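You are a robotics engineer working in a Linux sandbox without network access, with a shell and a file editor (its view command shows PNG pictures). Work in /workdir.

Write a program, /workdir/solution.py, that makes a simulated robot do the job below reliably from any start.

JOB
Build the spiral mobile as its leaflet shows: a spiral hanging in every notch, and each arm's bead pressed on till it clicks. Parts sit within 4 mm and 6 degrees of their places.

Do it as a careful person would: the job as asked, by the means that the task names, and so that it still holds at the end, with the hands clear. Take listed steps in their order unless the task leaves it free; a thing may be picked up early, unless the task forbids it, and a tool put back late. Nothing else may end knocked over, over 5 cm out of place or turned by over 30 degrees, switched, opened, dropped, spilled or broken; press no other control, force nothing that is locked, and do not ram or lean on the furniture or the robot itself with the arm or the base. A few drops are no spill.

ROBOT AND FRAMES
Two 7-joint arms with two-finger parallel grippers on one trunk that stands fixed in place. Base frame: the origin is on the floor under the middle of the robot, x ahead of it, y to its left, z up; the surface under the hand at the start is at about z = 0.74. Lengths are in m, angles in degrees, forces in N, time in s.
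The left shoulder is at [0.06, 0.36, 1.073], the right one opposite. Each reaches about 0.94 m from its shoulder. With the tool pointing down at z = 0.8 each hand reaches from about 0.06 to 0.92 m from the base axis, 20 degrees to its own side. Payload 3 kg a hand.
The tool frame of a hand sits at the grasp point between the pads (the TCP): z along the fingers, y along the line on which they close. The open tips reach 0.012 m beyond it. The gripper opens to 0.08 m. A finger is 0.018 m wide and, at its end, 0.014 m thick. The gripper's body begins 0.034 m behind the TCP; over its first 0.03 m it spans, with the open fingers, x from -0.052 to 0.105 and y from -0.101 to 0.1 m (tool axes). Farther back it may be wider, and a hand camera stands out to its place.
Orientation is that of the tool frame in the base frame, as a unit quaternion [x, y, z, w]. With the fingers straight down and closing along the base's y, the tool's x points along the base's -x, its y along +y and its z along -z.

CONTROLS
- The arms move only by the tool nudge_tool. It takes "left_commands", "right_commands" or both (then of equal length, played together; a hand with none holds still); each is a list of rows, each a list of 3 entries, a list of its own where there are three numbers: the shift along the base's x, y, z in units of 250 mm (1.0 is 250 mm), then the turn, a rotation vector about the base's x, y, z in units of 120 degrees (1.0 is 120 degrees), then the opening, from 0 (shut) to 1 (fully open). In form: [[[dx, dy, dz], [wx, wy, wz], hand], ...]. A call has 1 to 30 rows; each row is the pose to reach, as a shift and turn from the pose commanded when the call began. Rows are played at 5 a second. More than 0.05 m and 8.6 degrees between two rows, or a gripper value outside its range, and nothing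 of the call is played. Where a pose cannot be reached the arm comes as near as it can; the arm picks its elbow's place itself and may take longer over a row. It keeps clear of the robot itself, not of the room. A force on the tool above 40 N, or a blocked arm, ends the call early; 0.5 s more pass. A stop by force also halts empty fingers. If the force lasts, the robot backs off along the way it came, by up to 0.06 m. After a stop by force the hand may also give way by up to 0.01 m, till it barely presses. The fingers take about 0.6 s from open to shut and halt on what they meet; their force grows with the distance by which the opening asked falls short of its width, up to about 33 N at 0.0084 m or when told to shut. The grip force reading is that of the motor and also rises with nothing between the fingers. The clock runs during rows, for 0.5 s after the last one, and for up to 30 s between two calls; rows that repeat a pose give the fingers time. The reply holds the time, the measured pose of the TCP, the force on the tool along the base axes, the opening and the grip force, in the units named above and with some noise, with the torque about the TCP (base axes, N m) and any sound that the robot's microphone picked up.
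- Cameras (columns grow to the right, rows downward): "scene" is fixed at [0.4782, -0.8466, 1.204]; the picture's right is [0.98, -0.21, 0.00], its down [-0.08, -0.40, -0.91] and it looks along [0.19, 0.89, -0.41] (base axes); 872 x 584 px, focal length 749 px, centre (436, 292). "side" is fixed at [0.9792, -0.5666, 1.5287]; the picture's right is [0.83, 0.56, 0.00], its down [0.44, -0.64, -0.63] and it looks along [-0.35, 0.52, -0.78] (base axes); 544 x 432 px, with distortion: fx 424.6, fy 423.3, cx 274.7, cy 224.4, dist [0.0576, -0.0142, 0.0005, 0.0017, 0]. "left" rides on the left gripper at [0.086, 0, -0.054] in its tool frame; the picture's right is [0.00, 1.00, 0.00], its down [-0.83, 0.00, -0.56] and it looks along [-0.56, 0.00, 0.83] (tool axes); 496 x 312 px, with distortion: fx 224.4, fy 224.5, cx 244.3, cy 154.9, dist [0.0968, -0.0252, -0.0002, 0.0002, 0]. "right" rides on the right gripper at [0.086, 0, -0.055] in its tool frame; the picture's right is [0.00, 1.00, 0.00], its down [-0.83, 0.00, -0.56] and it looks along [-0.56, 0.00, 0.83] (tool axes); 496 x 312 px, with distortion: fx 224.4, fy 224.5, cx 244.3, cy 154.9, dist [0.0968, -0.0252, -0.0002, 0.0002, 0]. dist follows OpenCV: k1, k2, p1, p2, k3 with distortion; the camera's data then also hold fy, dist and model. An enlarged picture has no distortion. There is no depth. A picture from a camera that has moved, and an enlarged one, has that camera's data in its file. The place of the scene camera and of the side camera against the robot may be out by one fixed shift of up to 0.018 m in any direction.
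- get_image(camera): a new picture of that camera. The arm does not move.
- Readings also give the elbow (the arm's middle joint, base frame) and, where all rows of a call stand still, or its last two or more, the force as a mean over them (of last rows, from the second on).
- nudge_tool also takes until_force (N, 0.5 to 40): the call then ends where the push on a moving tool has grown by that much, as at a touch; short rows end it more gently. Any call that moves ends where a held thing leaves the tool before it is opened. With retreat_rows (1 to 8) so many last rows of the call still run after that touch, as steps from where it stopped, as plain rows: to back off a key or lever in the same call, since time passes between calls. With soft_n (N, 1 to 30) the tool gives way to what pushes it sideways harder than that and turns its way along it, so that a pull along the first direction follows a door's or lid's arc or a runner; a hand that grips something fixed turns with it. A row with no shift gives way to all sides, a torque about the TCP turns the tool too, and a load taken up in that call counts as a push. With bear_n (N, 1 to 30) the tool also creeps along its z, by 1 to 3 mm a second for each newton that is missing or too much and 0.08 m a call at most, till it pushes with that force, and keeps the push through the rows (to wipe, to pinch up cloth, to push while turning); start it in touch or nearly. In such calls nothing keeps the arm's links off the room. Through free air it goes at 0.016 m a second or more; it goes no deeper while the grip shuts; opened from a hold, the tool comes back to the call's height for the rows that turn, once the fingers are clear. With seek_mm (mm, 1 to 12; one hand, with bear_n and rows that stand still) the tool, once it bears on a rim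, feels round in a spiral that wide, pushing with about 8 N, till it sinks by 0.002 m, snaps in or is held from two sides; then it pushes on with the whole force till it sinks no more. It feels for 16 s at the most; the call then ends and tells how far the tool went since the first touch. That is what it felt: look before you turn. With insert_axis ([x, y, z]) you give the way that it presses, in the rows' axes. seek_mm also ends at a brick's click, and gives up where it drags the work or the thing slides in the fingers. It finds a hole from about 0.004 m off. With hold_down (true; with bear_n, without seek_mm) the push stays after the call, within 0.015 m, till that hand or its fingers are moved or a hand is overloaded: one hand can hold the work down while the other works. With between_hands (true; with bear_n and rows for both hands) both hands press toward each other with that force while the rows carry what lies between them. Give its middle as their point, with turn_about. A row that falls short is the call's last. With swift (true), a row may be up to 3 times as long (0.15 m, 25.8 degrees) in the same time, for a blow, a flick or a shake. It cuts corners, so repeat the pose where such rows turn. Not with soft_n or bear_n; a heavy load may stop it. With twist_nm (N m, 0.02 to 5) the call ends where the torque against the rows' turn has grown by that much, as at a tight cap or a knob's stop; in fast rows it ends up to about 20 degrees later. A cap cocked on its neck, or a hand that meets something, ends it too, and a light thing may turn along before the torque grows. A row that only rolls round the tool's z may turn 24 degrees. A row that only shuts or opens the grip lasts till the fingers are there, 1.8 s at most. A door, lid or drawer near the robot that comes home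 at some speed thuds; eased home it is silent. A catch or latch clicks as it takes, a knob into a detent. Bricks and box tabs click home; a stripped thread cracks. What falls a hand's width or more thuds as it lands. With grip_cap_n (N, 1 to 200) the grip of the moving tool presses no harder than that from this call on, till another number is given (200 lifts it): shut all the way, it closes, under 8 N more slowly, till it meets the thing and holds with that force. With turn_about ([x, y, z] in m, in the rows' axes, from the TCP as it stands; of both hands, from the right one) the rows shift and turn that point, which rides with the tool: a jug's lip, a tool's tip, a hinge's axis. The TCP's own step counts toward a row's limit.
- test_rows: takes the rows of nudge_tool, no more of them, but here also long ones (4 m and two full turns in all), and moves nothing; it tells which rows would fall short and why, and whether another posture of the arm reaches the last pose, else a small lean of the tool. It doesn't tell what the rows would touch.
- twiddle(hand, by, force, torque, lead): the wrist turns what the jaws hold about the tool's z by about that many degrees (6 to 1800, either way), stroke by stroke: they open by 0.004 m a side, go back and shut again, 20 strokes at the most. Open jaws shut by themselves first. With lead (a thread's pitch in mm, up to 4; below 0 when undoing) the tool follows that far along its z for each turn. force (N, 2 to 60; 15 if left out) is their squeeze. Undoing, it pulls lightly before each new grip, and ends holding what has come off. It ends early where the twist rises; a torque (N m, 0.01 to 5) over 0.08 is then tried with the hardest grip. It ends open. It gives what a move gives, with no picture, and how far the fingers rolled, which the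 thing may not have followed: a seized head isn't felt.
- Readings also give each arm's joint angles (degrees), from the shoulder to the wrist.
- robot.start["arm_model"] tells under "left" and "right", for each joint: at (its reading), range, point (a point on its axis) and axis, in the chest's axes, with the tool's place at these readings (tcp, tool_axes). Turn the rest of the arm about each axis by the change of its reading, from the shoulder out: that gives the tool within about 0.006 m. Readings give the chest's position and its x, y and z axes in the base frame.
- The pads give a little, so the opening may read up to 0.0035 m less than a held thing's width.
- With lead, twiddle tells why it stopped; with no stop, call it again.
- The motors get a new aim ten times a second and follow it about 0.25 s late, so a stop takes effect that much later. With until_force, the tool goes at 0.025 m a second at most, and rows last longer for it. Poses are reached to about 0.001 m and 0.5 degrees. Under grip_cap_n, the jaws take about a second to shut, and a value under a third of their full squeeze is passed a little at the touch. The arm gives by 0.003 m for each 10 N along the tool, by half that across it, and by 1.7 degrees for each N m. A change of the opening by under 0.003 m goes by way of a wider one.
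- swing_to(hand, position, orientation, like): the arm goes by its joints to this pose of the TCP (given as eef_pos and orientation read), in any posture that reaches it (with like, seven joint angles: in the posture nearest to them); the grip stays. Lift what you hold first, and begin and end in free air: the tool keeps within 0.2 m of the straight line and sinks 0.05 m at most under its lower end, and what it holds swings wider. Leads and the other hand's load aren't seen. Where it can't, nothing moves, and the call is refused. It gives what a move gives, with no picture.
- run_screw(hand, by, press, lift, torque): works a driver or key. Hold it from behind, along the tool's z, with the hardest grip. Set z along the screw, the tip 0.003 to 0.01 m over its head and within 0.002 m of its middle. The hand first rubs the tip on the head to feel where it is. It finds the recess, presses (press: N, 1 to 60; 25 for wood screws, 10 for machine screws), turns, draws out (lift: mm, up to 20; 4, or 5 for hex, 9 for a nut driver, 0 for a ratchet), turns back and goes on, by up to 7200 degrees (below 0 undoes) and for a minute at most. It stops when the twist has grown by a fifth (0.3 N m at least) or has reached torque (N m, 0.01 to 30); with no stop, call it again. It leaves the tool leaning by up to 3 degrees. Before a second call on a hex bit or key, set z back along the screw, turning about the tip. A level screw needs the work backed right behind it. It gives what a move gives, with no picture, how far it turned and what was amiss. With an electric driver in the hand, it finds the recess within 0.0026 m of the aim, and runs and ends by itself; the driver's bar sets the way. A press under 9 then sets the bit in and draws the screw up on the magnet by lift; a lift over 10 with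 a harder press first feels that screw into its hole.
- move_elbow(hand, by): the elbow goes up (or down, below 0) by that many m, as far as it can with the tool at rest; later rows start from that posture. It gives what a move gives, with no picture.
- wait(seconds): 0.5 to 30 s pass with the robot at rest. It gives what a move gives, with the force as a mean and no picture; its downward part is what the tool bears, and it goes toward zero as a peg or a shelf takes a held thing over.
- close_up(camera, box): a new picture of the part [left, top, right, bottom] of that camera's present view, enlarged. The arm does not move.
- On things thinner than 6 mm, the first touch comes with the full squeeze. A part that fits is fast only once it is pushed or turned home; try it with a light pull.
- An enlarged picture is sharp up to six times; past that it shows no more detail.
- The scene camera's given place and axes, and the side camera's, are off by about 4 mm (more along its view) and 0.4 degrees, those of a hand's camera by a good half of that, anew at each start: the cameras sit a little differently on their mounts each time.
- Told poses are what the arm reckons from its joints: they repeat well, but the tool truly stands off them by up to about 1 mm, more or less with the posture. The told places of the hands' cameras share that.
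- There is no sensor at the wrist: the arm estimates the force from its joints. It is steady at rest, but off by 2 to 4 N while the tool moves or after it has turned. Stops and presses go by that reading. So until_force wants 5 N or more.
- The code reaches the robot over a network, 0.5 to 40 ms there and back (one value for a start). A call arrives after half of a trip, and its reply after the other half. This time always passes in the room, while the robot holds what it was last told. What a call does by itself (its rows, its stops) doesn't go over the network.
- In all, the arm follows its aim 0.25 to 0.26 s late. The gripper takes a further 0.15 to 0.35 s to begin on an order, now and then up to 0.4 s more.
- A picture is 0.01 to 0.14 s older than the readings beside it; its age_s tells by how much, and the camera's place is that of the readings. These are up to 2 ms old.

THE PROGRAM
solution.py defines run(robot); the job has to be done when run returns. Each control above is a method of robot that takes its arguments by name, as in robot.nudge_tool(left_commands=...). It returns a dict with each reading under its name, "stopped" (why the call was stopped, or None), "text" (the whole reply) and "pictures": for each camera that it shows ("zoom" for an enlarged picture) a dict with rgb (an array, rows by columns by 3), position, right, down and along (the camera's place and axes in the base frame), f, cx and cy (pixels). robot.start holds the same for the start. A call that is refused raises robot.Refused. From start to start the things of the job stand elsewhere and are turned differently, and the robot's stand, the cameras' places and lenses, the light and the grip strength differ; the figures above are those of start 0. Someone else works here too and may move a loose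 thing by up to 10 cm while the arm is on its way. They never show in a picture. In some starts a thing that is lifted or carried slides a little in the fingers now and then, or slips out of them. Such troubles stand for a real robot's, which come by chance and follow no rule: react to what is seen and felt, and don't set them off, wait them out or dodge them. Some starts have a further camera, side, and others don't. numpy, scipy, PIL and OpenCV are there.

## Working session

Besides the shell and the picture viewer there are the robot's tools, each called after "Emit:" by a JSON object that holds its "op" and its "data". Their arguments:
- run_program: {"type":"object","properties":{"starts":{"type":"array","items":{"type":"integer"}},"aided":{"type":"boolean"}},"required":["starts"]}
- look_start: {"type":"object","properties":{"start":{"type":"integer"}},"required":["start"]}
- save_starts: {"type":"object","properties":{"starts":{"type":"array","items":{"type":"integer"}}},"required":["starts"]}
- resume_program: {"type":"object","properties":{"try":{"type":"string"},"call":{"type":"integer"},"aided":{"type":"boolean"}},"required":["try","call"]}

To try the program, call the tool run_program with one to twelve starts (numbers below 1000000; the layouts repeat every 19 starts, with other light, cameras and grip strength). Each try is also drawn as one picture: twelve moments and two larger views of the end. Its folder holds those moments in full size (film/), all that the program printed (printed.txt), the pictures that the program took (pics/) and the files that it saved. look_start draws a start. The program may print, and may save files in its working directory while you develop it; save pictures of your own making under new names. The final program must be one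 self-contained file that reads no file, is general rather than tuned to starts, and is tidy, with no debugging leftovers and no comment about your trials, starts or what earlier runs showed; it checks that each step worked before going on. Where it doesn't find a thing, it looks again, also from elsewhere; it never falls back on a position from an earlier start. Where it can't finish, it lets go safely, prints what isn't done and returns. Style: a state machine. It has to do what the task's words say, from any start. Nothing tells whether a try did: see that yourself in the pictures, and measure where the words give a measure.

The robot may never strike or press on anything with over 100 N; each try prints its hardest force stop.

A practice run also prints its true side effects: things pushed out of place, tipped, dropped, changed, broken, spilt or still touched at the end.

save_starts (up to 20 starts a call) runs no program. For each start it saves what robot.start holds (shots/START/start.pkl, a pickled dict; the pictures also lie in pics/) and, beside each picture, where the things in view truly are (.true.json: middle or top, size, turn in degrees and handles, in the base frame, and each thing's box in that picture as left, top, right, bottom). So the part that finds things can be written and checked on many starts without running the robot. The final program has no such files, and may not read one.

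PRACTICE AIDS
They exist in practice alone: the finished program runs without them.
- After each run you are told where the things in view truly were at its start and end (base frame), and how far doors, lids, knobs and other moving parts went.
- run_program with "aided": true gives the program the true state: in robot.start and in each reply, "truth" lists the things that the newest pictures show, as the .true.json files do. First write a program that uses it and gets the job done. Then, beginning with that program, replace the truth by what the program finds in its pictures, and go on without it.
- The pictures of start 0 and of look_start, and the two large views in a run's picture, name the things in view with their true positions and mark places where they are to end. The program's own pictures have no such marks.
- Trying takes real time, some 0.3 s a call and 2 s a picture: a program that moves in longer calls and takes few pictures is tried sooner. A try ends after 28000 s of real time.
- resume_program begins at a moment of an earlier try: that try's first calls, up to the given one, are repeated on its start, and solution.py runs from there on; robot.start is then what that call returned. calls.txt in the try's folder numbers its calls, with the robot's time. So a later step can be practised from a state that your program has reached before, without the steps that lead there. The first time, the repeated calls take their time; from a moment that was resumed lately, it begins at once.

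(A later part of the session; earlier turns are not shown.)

```bash
cd /workdir; cat src/a_head.py src/g_world.py src/f_hand.py
```

```text
"""Builds the spiral mobile.

The foot is used as a turntable: the right hand turns it by the hub, so that every arm is worked on
while it points at the robot. All places come from the hand cameras, which are first calibrated on
the robot's own finger pads.
"""
from collections import Counter, namedtuple
from contextlib import contextmanager, suppress
from enum import Enum
from itertools import chain as chained, islice, product

import cv2
import numpy as np
from scipy import ndimage
from scipy.spatial import distance
from scipy.spatial.transform import Rotation

X, Y, Z = np.eye(3)
HANDS = ("left", "right")
SIDE = {"left": 1, "right": -1}

TABLE = 0.74

# Sizes of the parts (m).
FOOT_R, FOOT_H = 0.07, 0.03
SOCKET, SOCKET_DEPTH = 0.0184, 0.024
POST = np.array([0.018, 0.018, 0.178])
HUB = np.array([0.056, 0.056, 0.044])
HUB_DEPTH, BORE_UP, BORE_R, BORE_DEPTH = 0.020, 0.008, 0.0048, 0.018
ARM_LEN, ARM_R, ARM_LIES = 0.121, 0.004, 0.020
PIN_LEN, PIN_R, NOTCH_R, NOTCH_W = 0.009, 0.002, 0.003, 0.008
NOTCH = {"outer": 0.030, "inner": 0.071}
RING_R, RING_TUBE = 0.01475, 0.00272
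COIL_R, COIL_FROM, COIL_TO = 0.014, 0.030, 0.130
BEAD_R, BEAD_LIES = 0.010, 0.007

# The leaflet's outer spirals and beads, counter-clockwise from above.
COLOURS = ("green", "blue", "yellow", "purple")


# ---------------------------------------------------------------- geometry

def unit(v):
    v = np.asarray(v, float)
    return v / (np.linalg.norm(v, axis=-1, keepdims=True) + 1e-12)


def norm(v):
    return float(np.linalg.norm(v))


def turn(vector):
    """Rotation matrix of a rotation vector in degrees."""
    return cv2.Rodrigues(np.radians(np.asarray(vector, float)))[0]


def turn_of(R):
    return np.degrees(Rotation.from_matrix(R).as_rotvec())


def heading(azimuth):
    return np.array([np.cos(np.radians(azimuth)), np.sin(np.radians(azimuth)), 0.0])


def azimuth_of(v):
    return float(np.degrees(np.arctan2(v[1], v[0])))


def wrap(angle, period=360):
    return (angle + period / 2) % period - period / 2


def lean(azimuth, tilt=0.0, camera_ahead=False):
    """Tool axes with the fingers swung by tilt from straight down toward azimuth."""
    down = np.diag([1.0, -1, -1]) if camera_ahead else np.diag([-1.0, 1, -1])
    return turn(Z * azimuth) @ turn(-Y * tilt) @ down


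class Pose:
    """A place and axes; a * b chains them, a(points) carries points out of a's frame."""

    def __init__(self, p=(0, 0, 0), R=None):
        self.p = np.array(p, float)
        self.R = np.eye(3) if R is None else np.array(R, float)

    def __mul__(self, other):
        return Pose(self(other.p), self.R @ other.R)

    def __call__(self, points):
        return np.asarray(points, float) @ self.R.T + self.p

    def inverse(self):
        return Pose(-self.R.T @ self.p, self.R.T)

    def shifted(self, shift):
        return Pose(self.p + shift, self.R)

    def stepped(self, x):
        """Moved by x[:3] and turned by x[3:6] degrees, both in its own axes."""
        return Pose(self(x[:3]), self.R @ turn(x[3:6]))

    def toward(self, other, share):
        return Pose(self.p + (other.p - self.p) * share, turn(turn_of(other.R @ self.R.T) * share) @ self.R)

    @property
    def yaw(self):
        return azimuth_of(self.R[:, 0])


def flat(p, yaw=0.0):
    return Pose(p, turn(Z * yaw))


# ---------------------------------------------------------------- what lies where

PARTS = {"post": 1, "hub": 1, "arm": 4, "orange spiral": 4,
         **{f"{colour} {kind}": 1 for colour in COLOURS for kind in ("spiral", "bead")}}
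TRUNK = balls(corners((-0.11,), (0,), np.arange(0.75, 1.6, 0.06)), 0.06)
SPINES = {"post": np.linspace(-Z * 0.08, Z * 0.08, 12), "hub": around(np.zeros(3), 0.015, 8),
          "arm": np.linspace(X * 0.012, X * 0.118, 16), "spiral": np.linspace(-X * 0.04, -X * 0.12, 12),
          "bead": around(np.zeros(3), 0.004, 6)}


class World:
    """The loose parts, the leaflet, the bare table and the mobile, as last seen."""

    def __init__(self):
        self.things, self.feet, self.leaflet, self.mobile, self.floor = [], [], None, None, Floor()
        self.last_seen = {}

    def named(self, name):
        return [thing for thing in self.things if thing.name == name]

    def like(self, thing):
        """The known parts that are this very one."""
        return [old for old in self.named(thing.name) if norm(old.middle - thing.middle) < (
            0.008 if min(old.merit, thing.merit) >= SURE and thing.kind == "arm" else 0.02)]

    def forget(self, thing):
        self.things = [old for old in self.things if old not in self.like(thing)]
        self.last_seen[thing.name] = thing.middle

    def foot(self):
        """The pose of the foot that most pictures agree on, if one was seen."""
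        def votes(foot):
            return foot.merit + sum(norm(other.pose.p - foot.pose.p) < 0.01 for other in self.feet) - 2 * abs(foot.pose.p[1])
        return max(self.feet, key=votes).pose if self.feet else None

    def standing(self, mobile=None):
        """The balls of the mobile, widened by its play, and of the leaflet."""
        mobile = mobile or self.mobile
        body = body_of(mobile.parts() if mobile else [])
        body[:, 3] += np.clip((body[:, 2] - TABLE - FOOT_H) * 0.04, 0, 0.006)
        return np.vstack([body, body_of([self.leaflet] if self.leaflet else [])])

    def obstacles(self, but=None, mobile=None):
        things = [thing for thing in self.things if not but or thing not in self.like(but)]
        return np.vstack([body_of(things), self.standing(mobile), TRUNK])

    def room(self, thing, shift):
        """The distance from a lying part, if shifted so, to all other things and the table's edge."""
        there = body_of([thing]) + np.r_[shift, 0]
        return min(gap_between(there, self.obstacles(thing)), np.min(self.floor.room(there) - there[:, 3]) + 0.006)

    def can_slide(self, thing, shift):
        least = min(self.room(thing, 0 * shift) - 0.001, 0.004)
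        return all(self.room(thing, shift * share) > least for share in np.linspace(0.15, 1, 6))

    def hazard(self, points):
        """How bad it would be to drop something at these points."""
        plan = body_of(self.things + self.mobile.parts()) * [1, 1, 0, 1]
        room = np.minimum(self.floor.room(points), np.min(distance.cdist(points * [1, 1, 0], plan[:, :3]) - plan[:, 3], 1))
        near_edge = np.clip(1 - self.floor.inland(points) / 0.08, 0, 1)
        return 1 + 6 * (points[:, 2] - TABLE) + 3 * np.clip(1 - room / 0.05, 0, 1) + 15 * near_edge ** 2

    def in_sight(self, point, eye, screens):
        if self.leaflet and behind_leaflet(self.leaflet, point, eye):
            return False
        return not screened(point, eye, screens)[0]

    def resting_point(self, point, eye):
        """The point, drawn toward the eye till it is out of the foot and before the leaflet."""
        for far in np.arange(0, 0.1, 0.005):
            at = point + unit(eye - point) * far
            in_foot = norm((at - self.mobile.foot.p)[:2]) < FOOT_R - 0.005 and at[2] < TABLE + FOOT_H + 0.007
            if not in_foot and not (self.leaflet and behind_leaflet(self.leaflet, at, eye)):
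                return at
        return point

    def unexplained(self, points):
        """Which points lie over the table and in no known part."""
        plan, free = body_of(self.things), self.floor.inland(points) > 0.002
        free[free] = np.all(distance.cdist(points[free, :2], plan[:, :2]) > plan[:, 3] + 0.003, 1)
        return free

    def take_in(self, view, mapping=False):
        """Brings the list of things up to date with a picture. Gives those that it shows."""
        classes, eye, screens = Classes(view), view.pose.p, view.screens
        if mapping:
            self.floor.add(classes)
            self.feet += [foot for foot in find_feet(classes) if self.in_sight(foot.pose.p, eye, screens)]
        for leaflet in find_leaflets(classes):
            if self.leaflet is None or leaflet.merit > self.leaflet.merit:
                self.leaflet = leaflet
        if self.mobile and self.mobile.post:
            screens = np.vstack([screens, body_of(self.mobile.parts()[1:]) + [0, 0, 0, 0.004]])
        for thing in list(self.things):
            spine = thing.pose(SPINES[thing.kind])
            if (view.shows(spine).all() and norm(thing.middle - eye) < 0.5 and not screened(spine, eye, screens).any()
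                    and classes.share(classes.grey, spine) > 0.8):
                self.forget(thing)
        seen = [thing for finder in FINDERS for thing in finder(classes)
                if 0.36 < thing.middle[0] < 1.0 and abs(thing.middle[1]) < 0.62 and self.in_sight(thing.middle, eye, screens)]
        for thing in seen:
            same = self.like(thing)
            thing.merit *= min(1.0, 0.35 / norm(thing.middle - eye))
            if all(thing.merit > 0.8 * old.merit for old in same):
                self.things = [old for old in self.things if old not in same] + [thing]
        if self.leaflet and mapping:
            self.things = [thing for thing in self.things if not behind_leaflet(self.leaflet, thing.middle, eye)]
        return seen

    def spots(self, thing, place):
        """Free places to lay a part, clear of the way from the foot to the given place; the nearest first."""
        others = body_of([other for other in self.things if other not in self.like(thing)])
        found, height = [], TABLE + RODS[thing.kind][2]
        for spin in {"bead": (0,), "hub": (0, 30, -30)}.get(thing.kind, range(-150, 181, 30)):
            lying = thing.at(Pose((0, 0, 0), turn(Z * spin) @ thing.pose.R))
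            body = body_of([lying]) - np.r_[lying.middle, 0]
            middles = corners(np.arange(0.44, 0.8, 0.02), np.arange(-0.46, 0.47, 0.02), (height,))
            for middle in middles[self.floor.room(middles) > 0.03]:
                there = body + np.r_[middle, 0]
                if np.min(self.floor.room(there) - there[:, 3]) > 0.018 and gap_between(there, others) > 0.022:
                    spot = lying.at(lying.pose.shifted(middle - lying.middle))
                    if not in_the_way(spot, self.mobile.foot.p, place, 0.012):
                        found.append((norm(middle - thing.middle) + abs(spin) / 600, spot))
        return [spot for _, spot in sorted(found, key=lambda spot: spot[0])]


# ---------------------------------------------------------------- the hands

OPEN, FREE = 0.08, 0.04
GRIPPED = {"post": (0.014, 0.021), "hub": (0.052, 0.060), "arm": (0.004, 0.0095), "spiral": (0.018, 0.032),
           "bead": (0.015, 0.0215)}


class Trouble(Exception):
    """Something went wrong that a fresh try may mend."""


class Refusal(Trouble):
    """The robot declined a call, and nothing moved."""


class Slip(Trouble):
    """The held part has left the fingers."""


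class Detour(Exception):
    """Something else had to be done first, and the step starts anew."""


class Link:
    """The robot with its latest readings, and a count of the clicks that it has heard."""

    def __init__(self, robot):
        self.robot, self.reading, self.clicks = robot, robot.start, 0

    def call(self, control, **arguments):
        try:
            reply = getattr(self.robot, control)(**arguments)
        except self.robot.Refused as refusal:
            raise Refusal(f"{control} was refused: {refusal}")
        if "left_eef_pos" in reply:
            self.reading = reply
        self.clicks += any(line.startswith("heard") and "snap" in line for line in reply["text"].splitlines())
        return reply


class Hand:
    """One arm with its gripper and camera. What it holds is a Thing whose pose is in the tool's frame."""

    def __init__(self, link, name, last_seen):
        start, self.last_seen = link.reading, last_seen
        self.link, self.name, self.lens = link, name, start["pictures"][name]
        self.chain = Chain(start["arm_model"][name], Pose(start["chest position"], np.array(start["chest axes"]).T))
        self.camera = self.pose.inverse() * camera_of(self.lens)
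        self.mount, self.white, self.random = Pose(), np.ones(3), np.random.default_rng(0)
        self.aim, self.held, self.taken_from, self.resting = OPEN, None, None, np.zeros((0, 4))
        self.commanded = self.pose.p

    def read(self, what):
        return np.array(self.link.reading[f"{self.name}_{what}"], float)

    @property
    def pose(self):
        return Pose(self.read("eef_pos"), Rotation.from_quat(self.read("orientation")).as_matrix())

    @property
    def load(self):
        """The held part as it stands in the room."""
        return self.held.at(self.pose * self.held.pose)

    def body(self):
        return np.vstack([self.chain.body(self.read("joint angles"), self.read("opening")), body_of([self.load] if self.held else [])])

    def look(self, points=None, margin=0.006, mask_fingers=True):
        """A picture from the hand's camera, enlarged around these points."""
        lens, size = self.lens, np.array(self.lens["rgb"].shape[1::-1], float)
        middle, share = size / 2, 1.0
        if points is not None:
            local = (self.pose * self.camera).inverse()(np.atleast_2d(points))
            local = (local[:, None] + margin * corners((-1, 1), (-1, 1), (0,))).reshape(-1, 3)
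            rays = np.c_[np.clip(local[:, :2] / np.maximum(local[:, 2:], 0.01), -1.2, 1.2), np.ones(len(local))]
            matrix = np.array([[lens["f"], 0, lens["cx"]], [0, lens.get("fy", lens["f"]), lens["cy"]], [0, 0, 1]])
            pixels = cv2.projectPoints(rays, np.zeros(3), np.zeros(3), matrix, np.array(lens.get("dist", np.zeros(5)), float))[0]
            pixels = np.clip(pixels[:, 0], 0, size)
            share = np.clip(np.max(np.ptp(pixels, axis=0) / size), 1 / 6, 1)
            middle = np.clip((pixels.min(0) + pixels.max(0)) / 2, share * size / 2, size - share * size / 2)
        box = np.clip(np.r_[middle - share * size / 2, middle + share * size / 2], 0, np.r_[size, size])
        picture = self.link.call("close_up", camera=self.name, box=box.tolist())["pictures"]["zoom"]
        # Moves go by the hand's readings, so the view takes its place from them; the picture gives finer axes.
        tool = Pose(self.pose.p, camera_of(picture).R @ self.camera.R.T)
        return View(picture, tool * self.camera * self.mount, self.white, tool, self.read("opening") if mask_fingers else None)

    def calibrate(self):
        """Finds how the camera truly sits, from the finger pads in its picture. Tells whether it could."""
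        self.mount = Pose()
        views = [self.look(self.pose([0.004, side * 0.045, -0.003]), 0.018, False) for side in (1, -1)]
        x, support = fit(pad_outline, [0.0025] * 3 + [0.2] * 3, views)
        if support > 0.7:
            self.mount = Pose().stepped(x)
        return support > 0.7

    def checked(self, reply, commanded):
        """The reply of a move, unless the held part has left the fingers.

        Rows count from the commanded place, about which the reached one scatters; so that place is tracked.
        """
        lag = commanded - self.pose.p
        self.commanded = self.pose.p + lag * (0.7 if norm(lag) < 0.002 and not reply["stopped"] else 0)
        if self.held and self.read("opening") < GRIPPED[self.held.kind][0]:
            lost = self.load
            self.grip(GRIPPED[lost.kind][1] + 0.014)
            raise Slip(f"the {lost.name} slipped out of the {self.name} hand")
        return reply

    def play(self, steps, **options):
        rows = [[(np.asarray(shift) / 0.25).tolist(), (np.asarray(spin) / 120).tolist(), self.aim / OPEN]
                for shift, spin in steps]
        reply = self.link.call("nudge_tool", **{f"{self.name}_commands": rows}, **options)
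        return self.checked(reply, self.commanded + steps[-1][0])

    def step(self, shift, spin=np.zeros(3), pace=0.025, touch=None):
        """Moves on smoothly by a shift and a turn, or till it feels a touch of that force. Gives the last reply."""
        rows = max(norm(shift) / pace, norm(spin) / 4, 2)
        calls = int(np.ceil(rows / 29))
        time = np.linspace(0, 1, int(np.ceil(rows / calls)) + 1)[1:]
        steps = [(shift * share, spin * share) for share in time ** 2 * (3 - 2 * time) / calls]
        for _ in range(calls):
            reply = self.play(steps, **({"until_force": touch} if touch else {}))
            if reply["stopped"]:
                if not touch:
                    raise Trouble(f"the {self.name} hand was stopped on its way")
                break
        return reply

    def go(self, goal, pace=0.025, touch=None):
        """Goes straight to a pose. Tells whether a touch ended the way before."""
        for _ in range(3):
            shift, spin = goal.p - self.commanded, turn_of(goal.R @ self.pose.R.T)
            if norm(shift) < 0.0006 and norm(spin) < 0.6:
                break
            if self.step(shift, spin, pace, touch)["stopped"]:
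                return True
        if norm(goal.p - self.pose.p) > 0.004:
            raise Trouble(f"the {self.name} hand fell short of its aim")
        return False

    def grip(self, opening, force=200):
        if self.held:
            self.last_seen[self.held.name] = self.load.middle
        if opening != self.aim or not opening:
            self.aim, self.held = opening, None
            self.play([(np.zeros(3), np.zeros(3))] * (1 if opening else 3), grip_cap_n=force)

    def press(self, goal):
        """Makes for a place that lies beyond what the work allows, and then eases off till it barely presses."""
        aim, shift = goal, goal - self.commanded
        for _ in range(4):
            if self.step(shift, pace=0.0015, touch=30)["stopped"]:
                break
            shift = self.pose.p - aim
            if norm(shift) < 0.0012:
                break
            aim = self.pose.p

    def stroke(self, tool, shift):
        """Sets the shut fingertips on what lies just under this pose, and draws them along."""
        self.grip(0, 10)
        self.go(tool.shifted(Z * 0.005))
        try:
            self.step(-Z * 0.014, pace=0.001, touch=5)
            self.step(-Z * 0.0022)
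            self.step(shift, pace=0.003)
        finally:
            self.step(Z * 0.006, pace=0.001)
            self.step(Z * 0.08)

    def seek(self, direction, force, width):
        """Feels round for a hole that the held part just missed."""
        return self.play([(np.zeros(3), np.zeros(3))] * 5, bear_n=force, seek_mm=width, insert_axis=direction.tolist())

    def wiggle(self, axis, width):
        """Circles ever wider about a level axis, and comes back."""
        path = circle(np.zeros(3), Z, np.cross(Z, axis), np.linspace(0.4, 1, 25)[:, None] * width, np.arange(25) * 40)[0]
        self.play([(shift, np.zeros(3)) for shift in [*path, np.zeros(3)]])

    def clearance(self, q, obstacles):
        tool, links = self.chain.links(q)
        front = np.vstack([balls(tool.p, 0.013), body_of([self.held.at(tool * self.held.pose)] if self.held else [])])
        return min(hand_gap(tool, max(self.aim, self.read("opening")), obstacles), links_gap(links, obstacles),
                   gap_between(front, obstacles), np.min(front[:, 2] - front[:, 3]) - TABLE)

    def free_air(self, q, obstacles, level=0.0):
        """The lowest posture straight above this one, and the level, that is well clear of all; or else the clearest."""
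        start, first = self.chain.forward(q)[0], self.clearance(q, obstacles)
        best, best_gap = q, first
        for height in np.arange(0.02, 0.27, 0.02):
            low = start.p[2] + height < level + 0.01
            q = self.chain.solve(start.shifted(Z * height), q) if best_gap < FREE or low else None
            gap = -1 if q is None else self.clearance(q, obstacles)
            if gap < min(0.001, first - 0.003):
                break
            if gap > best_gap + 0.002 or (low and gap > FREE):
                best, best_gap = q, gap
        return best

    def detours(self, start, target):
        """Chains of postures from start to target: straight, then raised or swung out, then at random."""
        yield [start, target]
        outward = SIDE[self.name] * self.chain.axes[0, 2]
        for lift, aside in ((10, 0), (20, 0), (10, 15), (32, 0), (22, 25), (0, 25), (35, 40)):
            for stops in ((0.5,), (0.12, 0.88)):
                detour = np.array([aside * outward, -lift, 0, 0, 0, 0, 0])
                yield [start, *(start + (target - start) * stop + detour for stop in stops), target]
        for spread in np.linspace(8, 30, 150):
            stops = np.sort(self.random.random(self.random.integers(1, 3)))
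            yield [start, *(start + (target - start) * stop + self.random.normal(0, spread, 7) for stop in stops), target]

    def carrying_ways(self, start, target, hazard):
        """Chains of postures that keep a load low and over bare table, the best first."""
        a, b = (self.chain.forward(q)[0].p for q in (start, target))
        time = np.linspace(0, 1, 13)[:, None]
        bows = corners(np.linspace(-0.12, 0.12, 7), np.linspace(-0.12, 0.12, 5), (0, 0.05, 0.1))
        paths = [a + (b - a) * time + 4 * time * (1 - time) * bow for bow in bows]
        paths.sort(key=lambda path: hazard(path[1:]) @ np.linalg.norm(np.diff(path, axis=0), axis=1))
        for path, early in product(paths[:60], (1.0, 2.0, 0.5)):
            route = [start]
            for place, share in zip(path[1:-1], time[1:-1, 0] ** early):
                q = start + (target - start) * share
                q = self.chain.solve(Pose(place, self.chain.forward(q)[0].R), q)
                if q is None or np.max(np.abs(q - route[-1])) > 45:
                    break
                route.append(q)
            else:
                yield route + [target]

    def routes(self, target, obstacles, hazard):
        """Those ways to a posture that keep well clear of the obstacles, and after them the narrower ones."""
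        start, narrow = self.read("joint angles"), []
        ends = [(self.chain.forward(q)[0].p, self.clearance(q, obstacles)) for q in (start, target)]
        needed = min([0.012] + [end_gap - 0.002 for _, end_gap in ends])
        for route in chained(self.carrying_ways(start, target, hazard) if self.held else (), self.detours(start, target)):
            if any(self.chain.margin(q) < 6 for q in route[1:-1]):
                continue
            slack = 1.0
            for q in np.vstack([np.linspace(a, b, 2 + int(np.max(np.abs(b - a) * [3, 3, 2, 3, 1.5, 1.5, 1]) / 7))
                                for a, b in zip(route, route[1:])]):
                gap, place = self.clearance(q, obstacles), self.chain.forward(q)[0].p
                wanted = min([0.8 * FREE] + [end_gap - 0.006 + 0.2 * norm(place - end) for end, end_gap in ends])
                slack = min(slack, gap - wanted)
                if gap < min(needed, wanted):
                    break
            else:
                if slack >= 0:
                    yield route
                else:
                    narrow.append((slack, route))
        yield from (route for _, route in sorted(narrow, key=lambda found: -found[0]))

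    def swing_to(self, q):
        tool = self.chain.forward(q)[0]
        reply = self.link.call("swing_to", hand=self.name, position=tool.p.tolist(), like=q.tolist(),
                               orientation=Rotation.from_matrix(tool.R).as_quat().tolist())
        if self.checked(reply, tool.p)["stopped"]:
            raise Trouble(f"the {self.name} hand was stopped on its way")

    def swing(self, route):
        for a, b in zip(route, route[1:]):
            for q in np.linspace(a, b, 2 + int(np.max(np.abs(b - a) / [50, 40, 60, 50, 70, 60, 130])))[1:]:
                self.swing_to(q)

    def glide(self, route):
        """Follows a route slowly, by rows, and sets the elbow right where the robot has chosen another."""
        fine = np.vstack([np.linspace(a, b, 2 + int(np.max(np.abs(b - a))))[1:] for a, b in zip(route, route[1:])])
        stops, last = [], self.pose
        for q, tool in zip(fine, (self.chain.forward(q)[0] for q in fine)):
            if norm(tool.p - last.p) > 0.016 or norm(turn_of(tool.R @ last.R.T)) > 4.5:
                stops.append(q)
                last = tool
        for piece in np.array_split(stops + [fine[-1]], 1 + len(stops) // 12):
            tools = [self.chain.forward(q)[0] for q in piece]
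            if self.play([(tool.p - self.commanded, turn_of(tool.R @ self.pose.R.T)) for tool in tools])["stopped"]:
                raise Trouble(f"the {self.name} hand was stopped on its way")
            if np.max(np.abs(self.read("joint angles") - piece[-1])) > 8:
                self.swing_to(piece[-1])

    def cross_to(self, target, obstacles, hazard):
        """Takes the first clear route that the robot accepts."""
        for refused in range(8):
            routes = list(islice(self.routes(target, obstacles, hazard), refused + 1))
            if routes:
                with suppress(Refusal):
                    return self.glide(routes[-1]) if self.held else self.swing(routes[-1])
            if len(routes) <= refused:
                break
        raise Trouble(f"the {self.name} hand finds no clear way")

    def travel(self, goal, posture, obstacles, hazard):
        """Goes up into free air, over to the goal in the given posture, and down to it."""
        here, above = self.read("joint angles"), self.free_air(posture, obstacles)
        level = self.chain.forward(above)[0].p[2] if self.held else 0
        rise = self.chain.forward(self.free_air(here, obstacles, level))[0].p[2] - self.chain.forward(here)[0].p[2]
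        if rise > 0.01:
            self.step(Z * rise, pace=0.015)
        self.cross_to(above, obstacles, hazard)
        self.go(goal.shifted(Z * (self.pose.p[2] - goal.p[2]) * (above is not posture)))
        if above is not posture and self.go(goal, touch=12):
            raise Trouble(f"the {self.name} hand met something on its way down")
```

```bash
cd /workdir; sed -n 1,290p src/h_work.py
```

```text
# ---------------------------------------------------------------- skills that the steps share

# Where a hand looks over the table from: x, y to its own side, z, and the tool's lean.
REST = (0.46, 0.47, 1.10, 0, -10)
OUTLOOKS = [(0.50, 0.33, 1.10, 0, -10), (0.68, 0.30, 1.06, 0, -5), (0.66, 0.04, 1.07, 0, 0), (0.50, 0.04, 1.09, 0, -10),
            (0.48, 0.20, 1.04, 0, -25), (0.74, 0.22, 1.04, 0, -12), (0.62, 0.46, 1.04, 0, -15), (0.72, 0.42, 1.03, 0, 0),
            (0.66, 0.14, 1.08, -70, -5), (0.56, -0.06, 1.08, 0, -15), (0.44, 0.42, 1.06, 0, -25)]
# How far (m, degrees) a part may be off where it was seen: lying, in its own axes; held, in the tool's axes.
LYING_PLAY = {"post": ((0, 0.002, 0.002), (1.5, 0, 0)), "hub": ((0.002, 0.002, 0), (0, 0, 3)),
              "arm": ((0.002, 0.0015, 0), (0, 0, 1)), "spiral": ((0.002, 0.002, 0.0005), (6, 3, 0)),
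              "bead": ((0.002, 0.002, 0), 0)}
HELD_PLAY = {"post": ((0.005, 0.0007, 0.005), (1, 4, 1)), "hub": ((0.003, 0.0007, 0.003), (1, 4, 1)),
             "arm": ((0.003, 0.0005, 0.0015), (0, 4, 1.5)), "spiral": ((0.003, 0.001, 0.002), (10, 5, 3)),
             "bead": ((0.0004, 0.0005, 0.002), 0)}
SLID_PLAY = ((0.007, 0.0007, 0.007), (4, 10, 4)), ((0.0007, 0.0007, 0.006), 0)
SQUEEZE = {"spiral": (20,), "bead": (6, 200)}
HUB_GRIP = 0.026


def anyhow(held):
    return True


def as_held(thing, tool):
    """A lying part in the frame of the tool that takes it: a post foot first, a bead turned like the tool."""
    pose = thing.pose
    if thing.kind == "bead" and lies_well(thing):
        pose = flat(pose.p, tool.yaw)
    if thing.kind == "post" and pose.R[:, 2] @ tool.R[:, 2] > 0:
        pose = pose * Pose(R=turn(X * 180))
    pose = tool.inverse() * pose
    return thing.at(pose.shifted(-Y * pose.p[1]))


def on_table(thing):
    body = body_of([thing])
    return np.min(body[:, 2] - body[:, 3]) < TABLE + 0.004 and (thing.kind == "hub" or thing.middle[2] < TABLE + 0.02)


def sits_firmly(held):
    """Whether a held part still has its bulk between the pads."""
    body = body_of([held])
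    return held.kind in ("hub", "spiral") or np.min(np.linalg.norm(body[:, :3] - Z * 0.003, axis=1)) < 0.0075


class Workshop:
    def __init__(self, robot):
        link, self.world = Link(robot), World()
        self.left, self.right = self.hands = [Hand(link, name, self.world.last_seen) for name in HANDS]
        self.place, self.blocked, self.at_hub, self.shaken = None, [], False, False
        self.searches = Counter()

    @property
    def mobile(self):
        return self.world.mobile

    @property
    def site(self):
        """Where the mobile stands, or is to stand."""
        return self.mobile.foot.p if self.mobile.post else self.place

    def other(self, hand):
        return self.left if hand is self.right else self.right

    def travel(self, hand, goal, posture=None):
        if hand is self.right:
            self.release_hub()
        posture = hand.chain.posture(goal) if posture is None else posture
        if posture is None:
            raise Trouble(f"the {hand.name} hand doesn't reach there")
        hand.travel(goal, posture, np.vstack([self.world.obstacles(), self.other(hand).body()]), self.world.hazard)

    def visit(self, hand, outlook):
        x, y, z, azimuth, tilt = outlook
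        goal = Pose([x, y * SIDE[hand.name], z], lean(azimuth * SIDE[hand.name], tilt))
        if norm(goal.p - hand.pose.p) > 0.01:
            self.travel(hand, goal)

    def park(self, hand):
        """Takes a hand out of the other's way. One that holds something stays over the table if it can."""
        if hand.held and self.mobile.post:
            places = corners(np.arange(0.46, 0.72, 0.04), SIDE[hand.name] * np.arange(0.1, 0.46, 0.04), (TABLE + 0.2,))
            places = places[self.world.floor.inland(places) > 0.06]
            for place in [hand.pose.p, *sorted(places, key=lambda place: norm(place - hand.pose.p))]:
                goal = Pose(place, hand.pose.R)
                q = hand.chain.solve(goal, hand.read("joint angles"))
                if q is None or np.min((hand.chain.body(q, OPEN)[:, 1] - self.site[1]) * SIDE[hand.name]) < 0.2:
                    continue
                if norm(place - hand.pose.p) < 0.001:
                    return
                if hand.clearance(q, self.world.obstacles()) > 0.02:
                    return self.travel(hand, goal, q)
        self.visit(hand, REST)
        hand.resting = hand.body()

    @contextmanager
    def leaving(self, hand, way_out, opening=None):
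        """However the work in a tight place ends, the hand backs out, with its fingers open if they are empty."""
        try:
            yield
        finally:
            if opening and not hand.held:
                hand.grip(opening)
            hand.go(way_out, pace=0.012)

    def look(self, hand, points=None, margin=0.006):
        """A view that knows what the other hand and a held part cover."""
        view = hand.look(points, margin)
        view.screens = np.vstack([self.other(hand).body(), body_of([hand.load] if hand.held else []) + [0, 0, 0, 0.001]])
        return view

    def observe(self, hand, mapping=False):
        return self.world.take_in(self.look(hand), mapping)

    def stand_for(self, hand, eye, point):
        """A pose and posture of the hand with its camera at the eye and the point well in its picture, or None."""
        bearing, obstacles = azimuth_of(point - hand.chain.shoulder), self.world.obstacles()
        leans = [lean(bearing + aside, tilt, ahead) for aside in (0, 30, -30, 60, -60, 90, -90)
                 for tilt, ahead in ((-8, False), (-22, False), (4, True), (18, True), (34, True), (50, True))]
        for R in [R for R in leans if R @ hand.camera.R @ unit([0, -0.14, 1]) @ unit(point - eye) > 0.955][:5]:
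            goal = Pose(eye - R @ hand.camera.p, R)
            q = hand.chain.posture(goal) if hand_gap(goal, OPEN, obstacles) > 0.02 else None
            if q is not None and hand.clearance(q, obstacles) > 0.02:
                return goal, q
        return None

    def vantages(self, hand, point, screens):
        """Up to three stands from which the hand sees a point from different sides, the first as nearly above as can be."""
        rays = [Z] + [unit(Z + heading(azimuth) * slope) for slope in (0.3, 0.65, 1.0) for azimuth in range(0, 360, 45)]
        stands, taken = [], []
        while rays and len(stands) < 3:
            ray = min(rays, key=lambda ray: sum(ray @ old for old in taken) + (ray[2] < 0.8) if taken else -ray[2])
            eyes = [point + ray * far for far in (0.25, 0.36) if self.world.in_sight(point, point + ray * far, screens)]
            stand = next(filter(None, (self.stand_for(hand, eye, point) for eye in eyes)), None)
            rays = [other for other in rays if other @ ray < (0.95 if stand else 0.999)]
            if stand:
                stands.append(stand)
                taken.append(ray)
        return stands

    def leads(self, hand, part):
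        """The places at which the hand's camera now shows something like the part, and where none is known."""
        view = self.look(hand)
        standing = self.world.standing()
        view.screens = np.vstack([view.screens, standing[standing[:, 2] > TABLE + FOOT_H + 0.015]])
        return [self.world.resting_point(middle, view.pose.p)
                for score, middle, _ in find_rods([view], part, self.world.unexplained) if score > 0.4]

    def examine(self, part, point):
        """Looks at a place from several sides, and takes in the parts of this sort that lie there. Gives further leads."""
        reach, body = RODS[part.kind][0] + 0.045, body_of(self.mobile.parts()) + [0, 0, 0, 0.003]
        screens = body[body[:, 2] > point[2] + 0.005]
        views, leads = [], []
        for hand in sorted(self.hands, key=lambda hand: norm(point - hand.chain.shoulder)):
            for stand in [] if hand.held or len(views) > 1 else self.vantages(hand, point, screens):
                self.park(self.other(hand))
                hand.grip(OPEN)
                self.travel(hand, *stand)
                leads = leads or self.leads(hand, part)
                views.append(self.look(hand, point, reach))
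                views[-1].screens = np.vstack([views[-1].screens, screens])
        if len(views) > 1:
            for thing in find_fallen(views, part, lambda points: np.linalg.norm((points - point)[:, :2], axis=1) < reach):
                self.world.forget(thing)
                self.world.things.append(thing)
        return leads

    def missing(self, name):
        known = self.world.things + self.mobile.parts() + [hand.held for hand in self.hands if hand.held]
        return sum(thing.name == name for thing in known) < PARTS[name]

    def search(self, name):
        """Looks for a missing part where it was last, and then wherever an outlook shows something like it.

        Places where other things stood from the start come last.
        """
        *colour, kind = name.split()
        part, outlooks, tried = Thing(kind, Pose(), *colour), list(product(OUTLOOKS, self.hands)), []
        last = self.world.last_seen.get(name)
        leads = [] if last is None else self.examine(
            part, self.world.resting_point(np.r_[last[:2], TABLE + RODS[kind][2]], last + Z))
        while self.missing(name) and (leads or outlooks) and len(tried) < 10:
            leads = [lead for lead in leads if all(norm(lead - old) > 0.03 for old in tried)]
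            due = [lead for lead in leads if self.world.floor.room(lead)[0] > 0 or len(outlooks) < len(OUTLOOKS)]
            if due:
                tried.append(due[0])
                leads += self.examine(part, due[0])
            elif outlooks:
                outlook, hand = outlooks.pop(0)
                if not hand.held:
                    self.park(self.other(hand))
                    hand.grip(OPEN)
                    self.visit(hand, outlook)
                    leads += self.leads(hand, part)
        self.searches[name] = self.searches[name] + 1 if self.missing(name) and not self.world.named(name) else 0

    def find(self, name):
        """The loose parts of that name. If none is known it is looked for, also with the mobile turned aside."""
        for aside in (0, 45) if self.mobile.arms else (0,):
            if not self.world.named(name) and self.searches[name] < 3:
                if aside:
                    self.turn_to(self.mobile.hub.yaw + aside)
                self.search(name)
        if not self.world.named(name):
            raise Trouble(f"no {name} is to be seen")
        return self.world.named(name)

    def grasp_for(self, hand, thing, for_use, accept=anyhow, mobile=None):
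        obstacles = np.vstack([self.world.obstacles(thing, mobile), self.other(hand).resting + [0, 0, 0, FREE]])

        def fresh(tool):
            return all(norm(tool.p - old.p) > 0.004 or norm(turn_of(tool.R @ old.R.T)) > 4 for old in self.blocked)
        return best_grasp(hand.chain, thing, for_use, obstacles, lambda tool: fresh(tool) and accept(as_held(thing, tool)))

    def close_in(self, hand, thing, for_use, accept):
        """Hovers over a part, following it if it has been moved. Gives the part as measured there, and its grasp."""
        for _ in range(4):
            grasp = self.grasp_for(hand, thing, for_use, accept)
            if grasp is None:
                raise Trouble(f"the {thing.name} can't be taken as it lies")
            self.travel(hand, backed(grasp.tool, HOVER), grasp.posture)
            seen = [other for other in self.observe(hand) if other.name == thing.name and thing.merit < SURE]
            nearest = min(seen, key=lambda other: norm(other.middle - thing.middle), default=None)
            moved = nearest is None or norm(nearest.middle - thing.middle) > 0.015
            guess = thing if moved else nearest
            pose, support = guess.fitted(*LYING_PLAY[thing.kind], [self.look(hand, extent(guess))])
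            self.world.forget(guess)
            if support > (0.3 if thing.merit >= SURE else 0.45 if not moved else 0.8 if nearest else 0.6):
                thing = guess.at(pose if lies_well(guess) == lies_well(guess.at(pose)) else guess.pose)
                self.world.things.append(thing)
                tool, _ = min(grasps(thing, for_use), key=lambda way: norm(way[0].p - grasp.tool.p) * 1000
                              + norm(turn_of(way[0].R @ grasp.tool.R.T)))
                final = check_grasp(hand.chain, tool, (grasp.opening,), self.world.obstacles(thing), 0.0005, hand.read("joint angles"))
                if final and norm(turn_of(tool.R @ grasp.tool.R.T)) < 15:
                    return thing, final
            elif moved and nearest:
                thing = min(self.world.named(thing.name), key=lambda other: norm(other.middle - nearest.middle))
            else:
                break
        raise Trouble(f"the {thing.name} isn't where it was seen")

    def take(self, hand, thing, for_use, accept=anyhow):
        self.park(self.other(hand))
        hand.grip(OPEN)
        thing, grasp = self.close_in(hand, thing, for_use, accept)
        hand.grip(grasp.opening)
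        hand.go(backed(grasp.tool, 0.06))
        with self.leaving(hand, backed(grasp.tool, 0.05), grasp.opening):
            self.world.forget(thing)
            if hand.go(grasp.tool, touch=10):
                if hand.pose.p[2] > grasp.tool.p[2] + (0.003 if for_use else 0.007):
                    self.blocked = self.blocked[-8:] + [grasp.tool]
                    raise Trouble(f"the fingers met something above the {thing.name}")
                hand.step(Z * 0.001)
            held = as_held(thing, hand.pose)
            for force in SQUEEZE.get(thing.kind, (200,)):
                hand.grip(0, force)
            least, most = GRIPPED[thing.kind]
            if not least < hand.read("opening") < most:
                self.blocked = self.blocked[-8:] + [grasp.tool]
                raise Trouble(f"the fingers missed the {thing.name}")
            hand.held, hand.taken_from = held, thing.at(hand.pose * held.pose)

    def inspect(self, hand):
        """Measures how the held part sits in the fingers; one that has slid too far is put back, to be taken anew."""
        load = hand.load
        view = hand.look(extent(load), 0.012)
        pose, support = load.fitted(*HELD_PLAY[load.kind], [view], hand.pose)
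        if support < 0.7:
            slid, slid_support = load.fitted(*SLID_PLAY[load.kind == "bead"], [view], hand.pose)
            if slid_support > support + 0.1:
                pose, support = slid, slid_support
        if support > 0.45:
            hand.held = load.at(hand.pose.inverse() * pose)
        if support <= 0.45 or not sits_firmly(hand.held):
            self.put_back(hand)
            raise Trouble(f"the {load.name} didn't sit right in the fingers")

    def user_of(self, thing):
        return self.left if thing.kind in ("spiral", "bead") else self.right

    def usable(self, thing, accept=anyhow):
        """Whether the hand that builds a part in will be able to take it where it lies, when its turn comes."""
        hand = self.user_of(thing)
        if norm((thing.middle - hand.chain.shoulder)[:2]) > 0.8:
            return False
        thing = thing if lies_well(thing) else thing.at(flat(thing.pose.p, thing.pose.yaw))
        grasp = self.grasp_for(hand, thing, True, accept, self.mobile.when_due(thing.kind, self.site, 0))
        return bool(grasp) and grasp.gap > 0.006
```

```bash
cd /workdir; sed -n 291,545p src/h_work.py
```

```text
    def movable(self, thing, accept=anyhow):
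        """Whether the mobile will let any hand at a part, when its turn comes."""
        for yaw, hand in product((0, 45), self.hands):
            obstacles = self.world.standing(self.mobile.when_due(thing.kind, self.site, yaw))
            grasp = best_grasp(hand.chain, thing, False, obstacles)
            if grasp and grasp.gap > 0.006:
                return True
        return False

    def way_to_lay(self, hand, held, lying, suits, accept=anyhow, first=()):
        """The nearest free spot to where a part lay that suits and where the hand can lay it, with the hand's grasp."""
        others = np.vstack([self.world.obstacles(lying), self.other(hand).resting + [0, 0, 0, FREE]])
        if not lies_well(lying):
            lying = lying.at(Pose(lying.pose.p, righting(lying, lying.pose.R @ held.pose.R.T)[0] @ lying.pose.R))
        tried = []
        for spot in [*first, *self.world.spots(lying, self.site)]:
            if any(norm(spot.pose.p - old.pose.p) + norm(spot.middle - old.middle) < 0.05 + len(tried) / 2000 for old in tried):
                continue
            tried.append(spot)
            for spin in (0, 45, -45, 90, -90, 135, -135, 180) if held.kind in ("bead", "hub") else (0,):
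                spun = spot.at(Pose(spot.pose.p, turn(Z * spin) @ spot.pose.R))
                tool = spun.pose * held.pose.inverse()
                tool.p[2] = max(tool.p[2], lowest(tool.R))
                grasp = check_grasp(hand.chain, tool, (GRIPPED[held.kind][1] + 0.014,), others,
                                    0.002 if spot in first else 0.006)
                if grasp:
                    if suits(spun, accept):
                        return spun, grasp
                    break
        return None

    def lay_down(self, hand, way):
        """Lays the held part down. It counts as missing till it has been looked at."""
        if way is None:
            raise Trouble(f"there is no room to lay the {hand.held.name} down")
        spot, grasp = way
        self.park(self.other(hand))
        self.travel(hand, backed(grasp.tool, HOVER), grasp.posture)
        with self.leaving(hand, backed(grasp.tool, HOVER)):
            if hand.go(grasp.tool, touch=7) and hand.pose.p[2] > grasp.tool.p[2] + 0.016:
                raise Trouble(f"something lies where the {spot.name} was to go")
            hand.grip(grasp.opening)

    def put_back(self, hand):
        lying = hand.taken_from
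        self.lay_down(hand, self.way_to_lay(hand, hand.held, lying, self.movable, first=[lying] if lying.merit < SURE else []))

    def best_take(self, hands, things, for_use, accept, yaws):
        """The hand and the part with most room, at the first of the hub's yaws (None: as it is) that leaves enough."""
        best, best_gap = None, -1
        for yaw, hand, thing in product(yaws, hands, things):
            yaw = None if yaw is None or abs(wrap(yaw - self.mobile.hub.yaw)) < 8 else yaw
            grasp = self.grasp_for(hand, thing, for_use, accept, None if yaw is None else self.mobile.turned(yaw))
            if grasp and grasp.gap > best_gap + 0.002:
                best, best_gap = (hand, thing, yaw, grasp), grasp.gap
            if best_gap > 0.005:
                break
        return best

    def yaws_aside(self):
        asides = () if not self.mobile.arms else (45, -22, 22) if len(self.mobile.arms) == 4 else (45, -45, 90, -90, 180)
        return [None] + [self.mobile.hub.yaw + aside for aside in asides]

    def relay(self, thing, accept=anyhow):
        """Lays a part to where it can be built in from, or else merely out of the way. Tells whether there was a way."""
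        hands = sorted(self.hands, key=lambda hand: norm(thing.middle - hand.chain.shoulder))
        for suits, hand in product((self.usable, self.movable), hands):
            way = not hand.held and self.best_take([hand], [thing], False, anyhow, self.yaws_aside())
            if way and (suits == self.usable or thing.merit >= SURE or not self.mobile.post):
                _, _, yaw, grasp = way
                held = as_held(thing, grasp.tool)
                if self.way_to_lay(hand, held, thing.at(grasp.tool * held.pose), suits, accept):
                    if yaw is not None:
                        self.turn_to(yaw)
                    self.take(hand, thing, False)
                    way = self.way_to_lay(hand, hand.held, hand.taken_from, suits, accept)
                    if way is None:
                        self.put_back(hand)
                    else:
                        self.lay_down(hand, way)
                        if thing.merit < SURE:
                            self.world.things.append(way[0])
                    return True
        return False

    def stroke(self, thing, points, shift, azimuths, follows):
        """Sets shut fingertips on one of these points of a part and draws them along; the part follows by that share.

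        Tells whether a hand could.
        """
        hands = sorted((hand for hand in self.hands if not hand.held), key=lambda hand: norm(thing.middle - hand.chain.shoulder))
        for yaw in self.yaws_aside():
            obstacles = self.world.obstacles(thing, None if yaw is None else self.mobile.turned(yaw))
            for hand, tilt, point, azimuth, ahead in product(hands, (0, 20), points, azimuths, (True, False)):
                R = lean(azimuth, tilt, ahead)
                tool = Pose(point + Z * (lowest(R) - TABLE), R)
                start = check_grasp(hand.chain, tool, (0,), obstacles, 0.004)
                if start and all(check_grasp(hand.chain, tool.shifted(shift * share), (0,), obstacles, 0.004, start.posture)
                                 for share in (1, 0.5)):
                    if yaw is not None:
                        self.turn_to(yaw)
                    self.park(self.other(hand))
                    self.travel(hand, backed(tool, HOVER), start.posture)
                    self.world.forget(thing)
                    self.world.last_seen[thing.name] = thing.middle + shift * follows
                    hand.stroke(tool, shift)
                    return True
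        return False

    def roll(self, thing):
        """Rolls a spiral toward where its ring lies level and it has more room. Tells whether there was a way."""
        if thing.kind != "spiral" or not on_table(thing):
            return False
        angles = [angle for angle in np.array([-180, 0, 180]) - roll_of(thing) if 12 < abs(angle) < 195]
        shifts = [heading(thing.pose.yaw - 90) * np.radians(angle) * COIL_R for angle in angles]
        for shift in sorted(shifts, key=lambda shift: norm(shift) / 10 - min(self.world.room(thing, shift), 0.02)):
            if self.world.can_slide(thing, shift):
                shift = unit(shift) * (min(norm(shift), 0.022) + 0.002)
                points = thing.pose(np.outer((0.08, 0.06, 0.105), -X)) + Z * COIL_R - shift / 2
                if self.stroke(thing, points, 2 * shift, thing.pose.yaw + np.array([0, 180]), 0.5):
                    return True
        return False

    def drag(self, thing):
        """Draws a part over the table, a round one lengthwise, to where it has more room. Tells whether there was a way."""
        if thing.kind == "bead" or not on_table(thing):
            return False
        body, axis = body_of([thing]), thing.pose.R[:, 2 if thing.kind == "post" else 0]
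        ways = [axis, -axis] if thing.kind in ("arm", "spiral") else [heading(azimuth) for azimuth in range(0, 360, 30)]
        middle = np.r_[thing.pose(-X * 0.08)[:2] if thing.kind == "spiral" else thing.middle[:2], np.max(body[:, 2] + body[:, 3])]

        def ease(shift):
            from_post, *reaches = distance.cdist([(middle + shift)[:2]], [self.mobile.foot.p[:2]] + [
                hand.chain.shoulder[:2] for hand in self.hands])[0]
            return min(self.world.room(thing, shift), 0.05) + min(from_post, 0.2) - norm(shift) / 10 - 2 * max(min(reaches), 0.7)

        shifts = [unit(way * [1, 1, 0]) * far for way in ways for far in (0.04, 0.07, 0.1)]
        shifts = [shift for shift in shifts if ease(shift) > ease(0 * shift) + 0.008 and self.world.can_slide(thing, shift)]
        for shift in sorted(shifts, key=ease, reverse=True)[:6]:
            points = middle + np.outer((0,) if thing.kind == "hub" else (0.03, 0, -0.03), axis * [1, 1, 0] * np.sign(axis @ shift))
            if self.stroke(thing, points, shift, range(0, 360, 30), 1.0):
                return True
        return False

    def free(self, thing, accept):
        """Makes a part easier to take: rolls it, lays or drags it elsewhere, or takes away what lies against it."""
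        body = body_of([thing])
        neighbours = [other for other in self.world.things if other is not thing and gap_between(body_of([other]), body) < 0.02]
        return (not lies_well(thing) and self.roll(thing) or self.relay(thing, accept) or self.drag(thing) or self.roll(thing)
                or any(self.relay(other) for other in neighbours))

    def fetch(self, hand, name, yaws=(), accept=anyhow):
        """Has the hand hold a part of that name, with the hub at the first of these yaws that leaves room to take it."""
        if hand.held and hand.held.name != name:
            self.put_back(hand)
        if hand.held:
            return
        things = sorted(self.find(name), key=lambda thing: norm(thing.middle - self.mobile.foot.p) + (thing.merit < 0.4))
        fallen = [thing for thing in things if thing.merit >= SURE and not lies_well(thing)]
        if not any(self.free(thing, accept) for thing in sorted(fallen, key=lambda thing: -thing.middle[2])):
            way = self.best_take([hand], things, True, accept, [*yaws[:1], None, *yaws[1:]])
            if way:
                _, thing, yaw, _ = way
                if yaw is not None:
                    self.turn_to(yaw)
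                return self.take(hand, thing, True, accept)
            if not any(self.free(thing, accept) for thing in things if thing not in fallen):
                raise Trouble(f"the {name} can't be got at")
        raise Detour

    def fit_hub(self, views, shift, angle):
        mobile = self.mobile
        empty = [k for k in range(4) if k not in mobile.arms]
        hidden = body_of([part for part in mobile.parts() if part.kind in ("arm", "spiral", "bead")])
        hub, support = fit_pose(lambda eye: hub_outline(eye, empty), mobile.hub, shift, angle, views, hidden)
        return hub if support > 0.5 else None

    def view_hub(self, hand):
        """Measures the hub from where the hand is, and looks for it if it has been moved."""
        mobile = self.mobile
        for _ in range(2):
            hub = self.fit_hub([self.look(hand, mobile.hub(SIGNS * HUB / 2), 0.016)], (0.005, 0.005, 0.0004), (2, 2, 4))
            if hub:
                if norm((hub.p - mobile.foot.p)[:2]) > 0.012:
                    mobile.foot = flat([*hub.p[:2], mobile.foot.p[2]])
                return mobile.settle(hub)
            for hub in find_hubs(Classes(self.look(hand)), mobile.seat_of_hub().p[2]):
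                if norm(hub.pose.p - mobile.hub.p) < 0.15:
                    mobile.foot = flat([*hub.pose.p[:2], mobile.foot.p[2]])
                    mobile.settle(flat(hub.pose.p, mobile.hub.yaw + wrap(hub.pose.yaw - mobile.hub.yaw, 90)))
        raise Trouble("the hub isn't where it was seen")

    def grip_hub(self, spin=0.0, quarters=range(4)):
        """The right hand grips the hub from above, so that it can then turn by spin, and stands the post upright."""
        hand, mobile = self.right, self.mobile
        self.park(self.left)
        hand.grip(OPEN)

        def grip_pose(quarter, further=0.0):
            return Pose(mobile.hub(Z * HUB_GRIP), lean(mobile.hub.yaw + 90 * quarter + further))

        ways = []
        for quarter in quarters:
            path = [grip_pose(quarter, further) for further in np.linspace(0, spin * 1.1, 4)]
            q = hand.chain.posture(path[0].shifted(Z * 0.08), *path)
            if q is not None:
                ways.append((abs(q[6] - spin / 2 + 45), quarter, q))
        if not ways:
            raise Trouble("the hub is out of reach")
        _, quarter, q = min(ways, key=lambda way: way[0])
        self.travel(hand, grip_pose(quarter).shifted(Z * 0.08), q)
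        self.view_hub(hand)
        hand.grip(0.07)
        hand.go(grip_pose(quarter).shifted(Z * 0.025))
        self.at_hub = True
        touched = hand.go(grip_pose(quarter), touch=8)
        if not touched:
            hand.grip(0)
        if touched or not GRIPPED["hub"][0] < hand.read("opening") < GRIPPED["hub"][1]:
            self.release_hub()
            raise Trouble("the fingers missed the hub")
        if norm((mobile.foot.p - hand.pose.p)[:2]) > 0.001:
            hand.step((mobile.foot.p - hand.pose.p) * [1, 1, 0], pace=0.002)
        mobile.settle(mobile.turned(mobile.hub.yaw).hub)
        self.shaken = False

    def release_hub(self):
        if self.at_hub:
            self.right.grip(0.068)
            self.right.step(Z * 0.08, pace=0.012)
            self.at_hub = False
            self.right.grip(OPEN)

    def turn_to(self, yaw, tolerance=8.0):
        """Turns the whole mobile till the hub has this yaw, leaving the play of the post in its middle.

        After a trouble, which may have moved the mobile, the hub is measured and set upright in any case.
        """
        hand, mobile = self.right, self.mobile
        for _ in range(4):
            wanted = wrap(yaw - mobile.hub.yaw)
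            if abs(wanted) < tolerance and not self.shaken:
                return
            self.grip_hub(wanted if abs(wanted) < 110 else wanted / 2)
            start, spin = hand.pose.yaw, wrap(yaw - mobile.hub.yaw) if abs(wanted) < 110 else wanted / 2
            try:
                hand.step(np.zeros(3), Z * (spin + 6 * np.sign(spin)))
                hand.step(np.zeros(3), Z * wrap(start + spin - hand.pose.yaw))
            finally:
                mobile.settle(mobile.turned(mobile.hub.yaw + wrap(hand.pose.yaw - start)).hub)
                self.release_hub()
            self.view_hub(hand)
        raise Trouble("the mobile doesn't turn")
```

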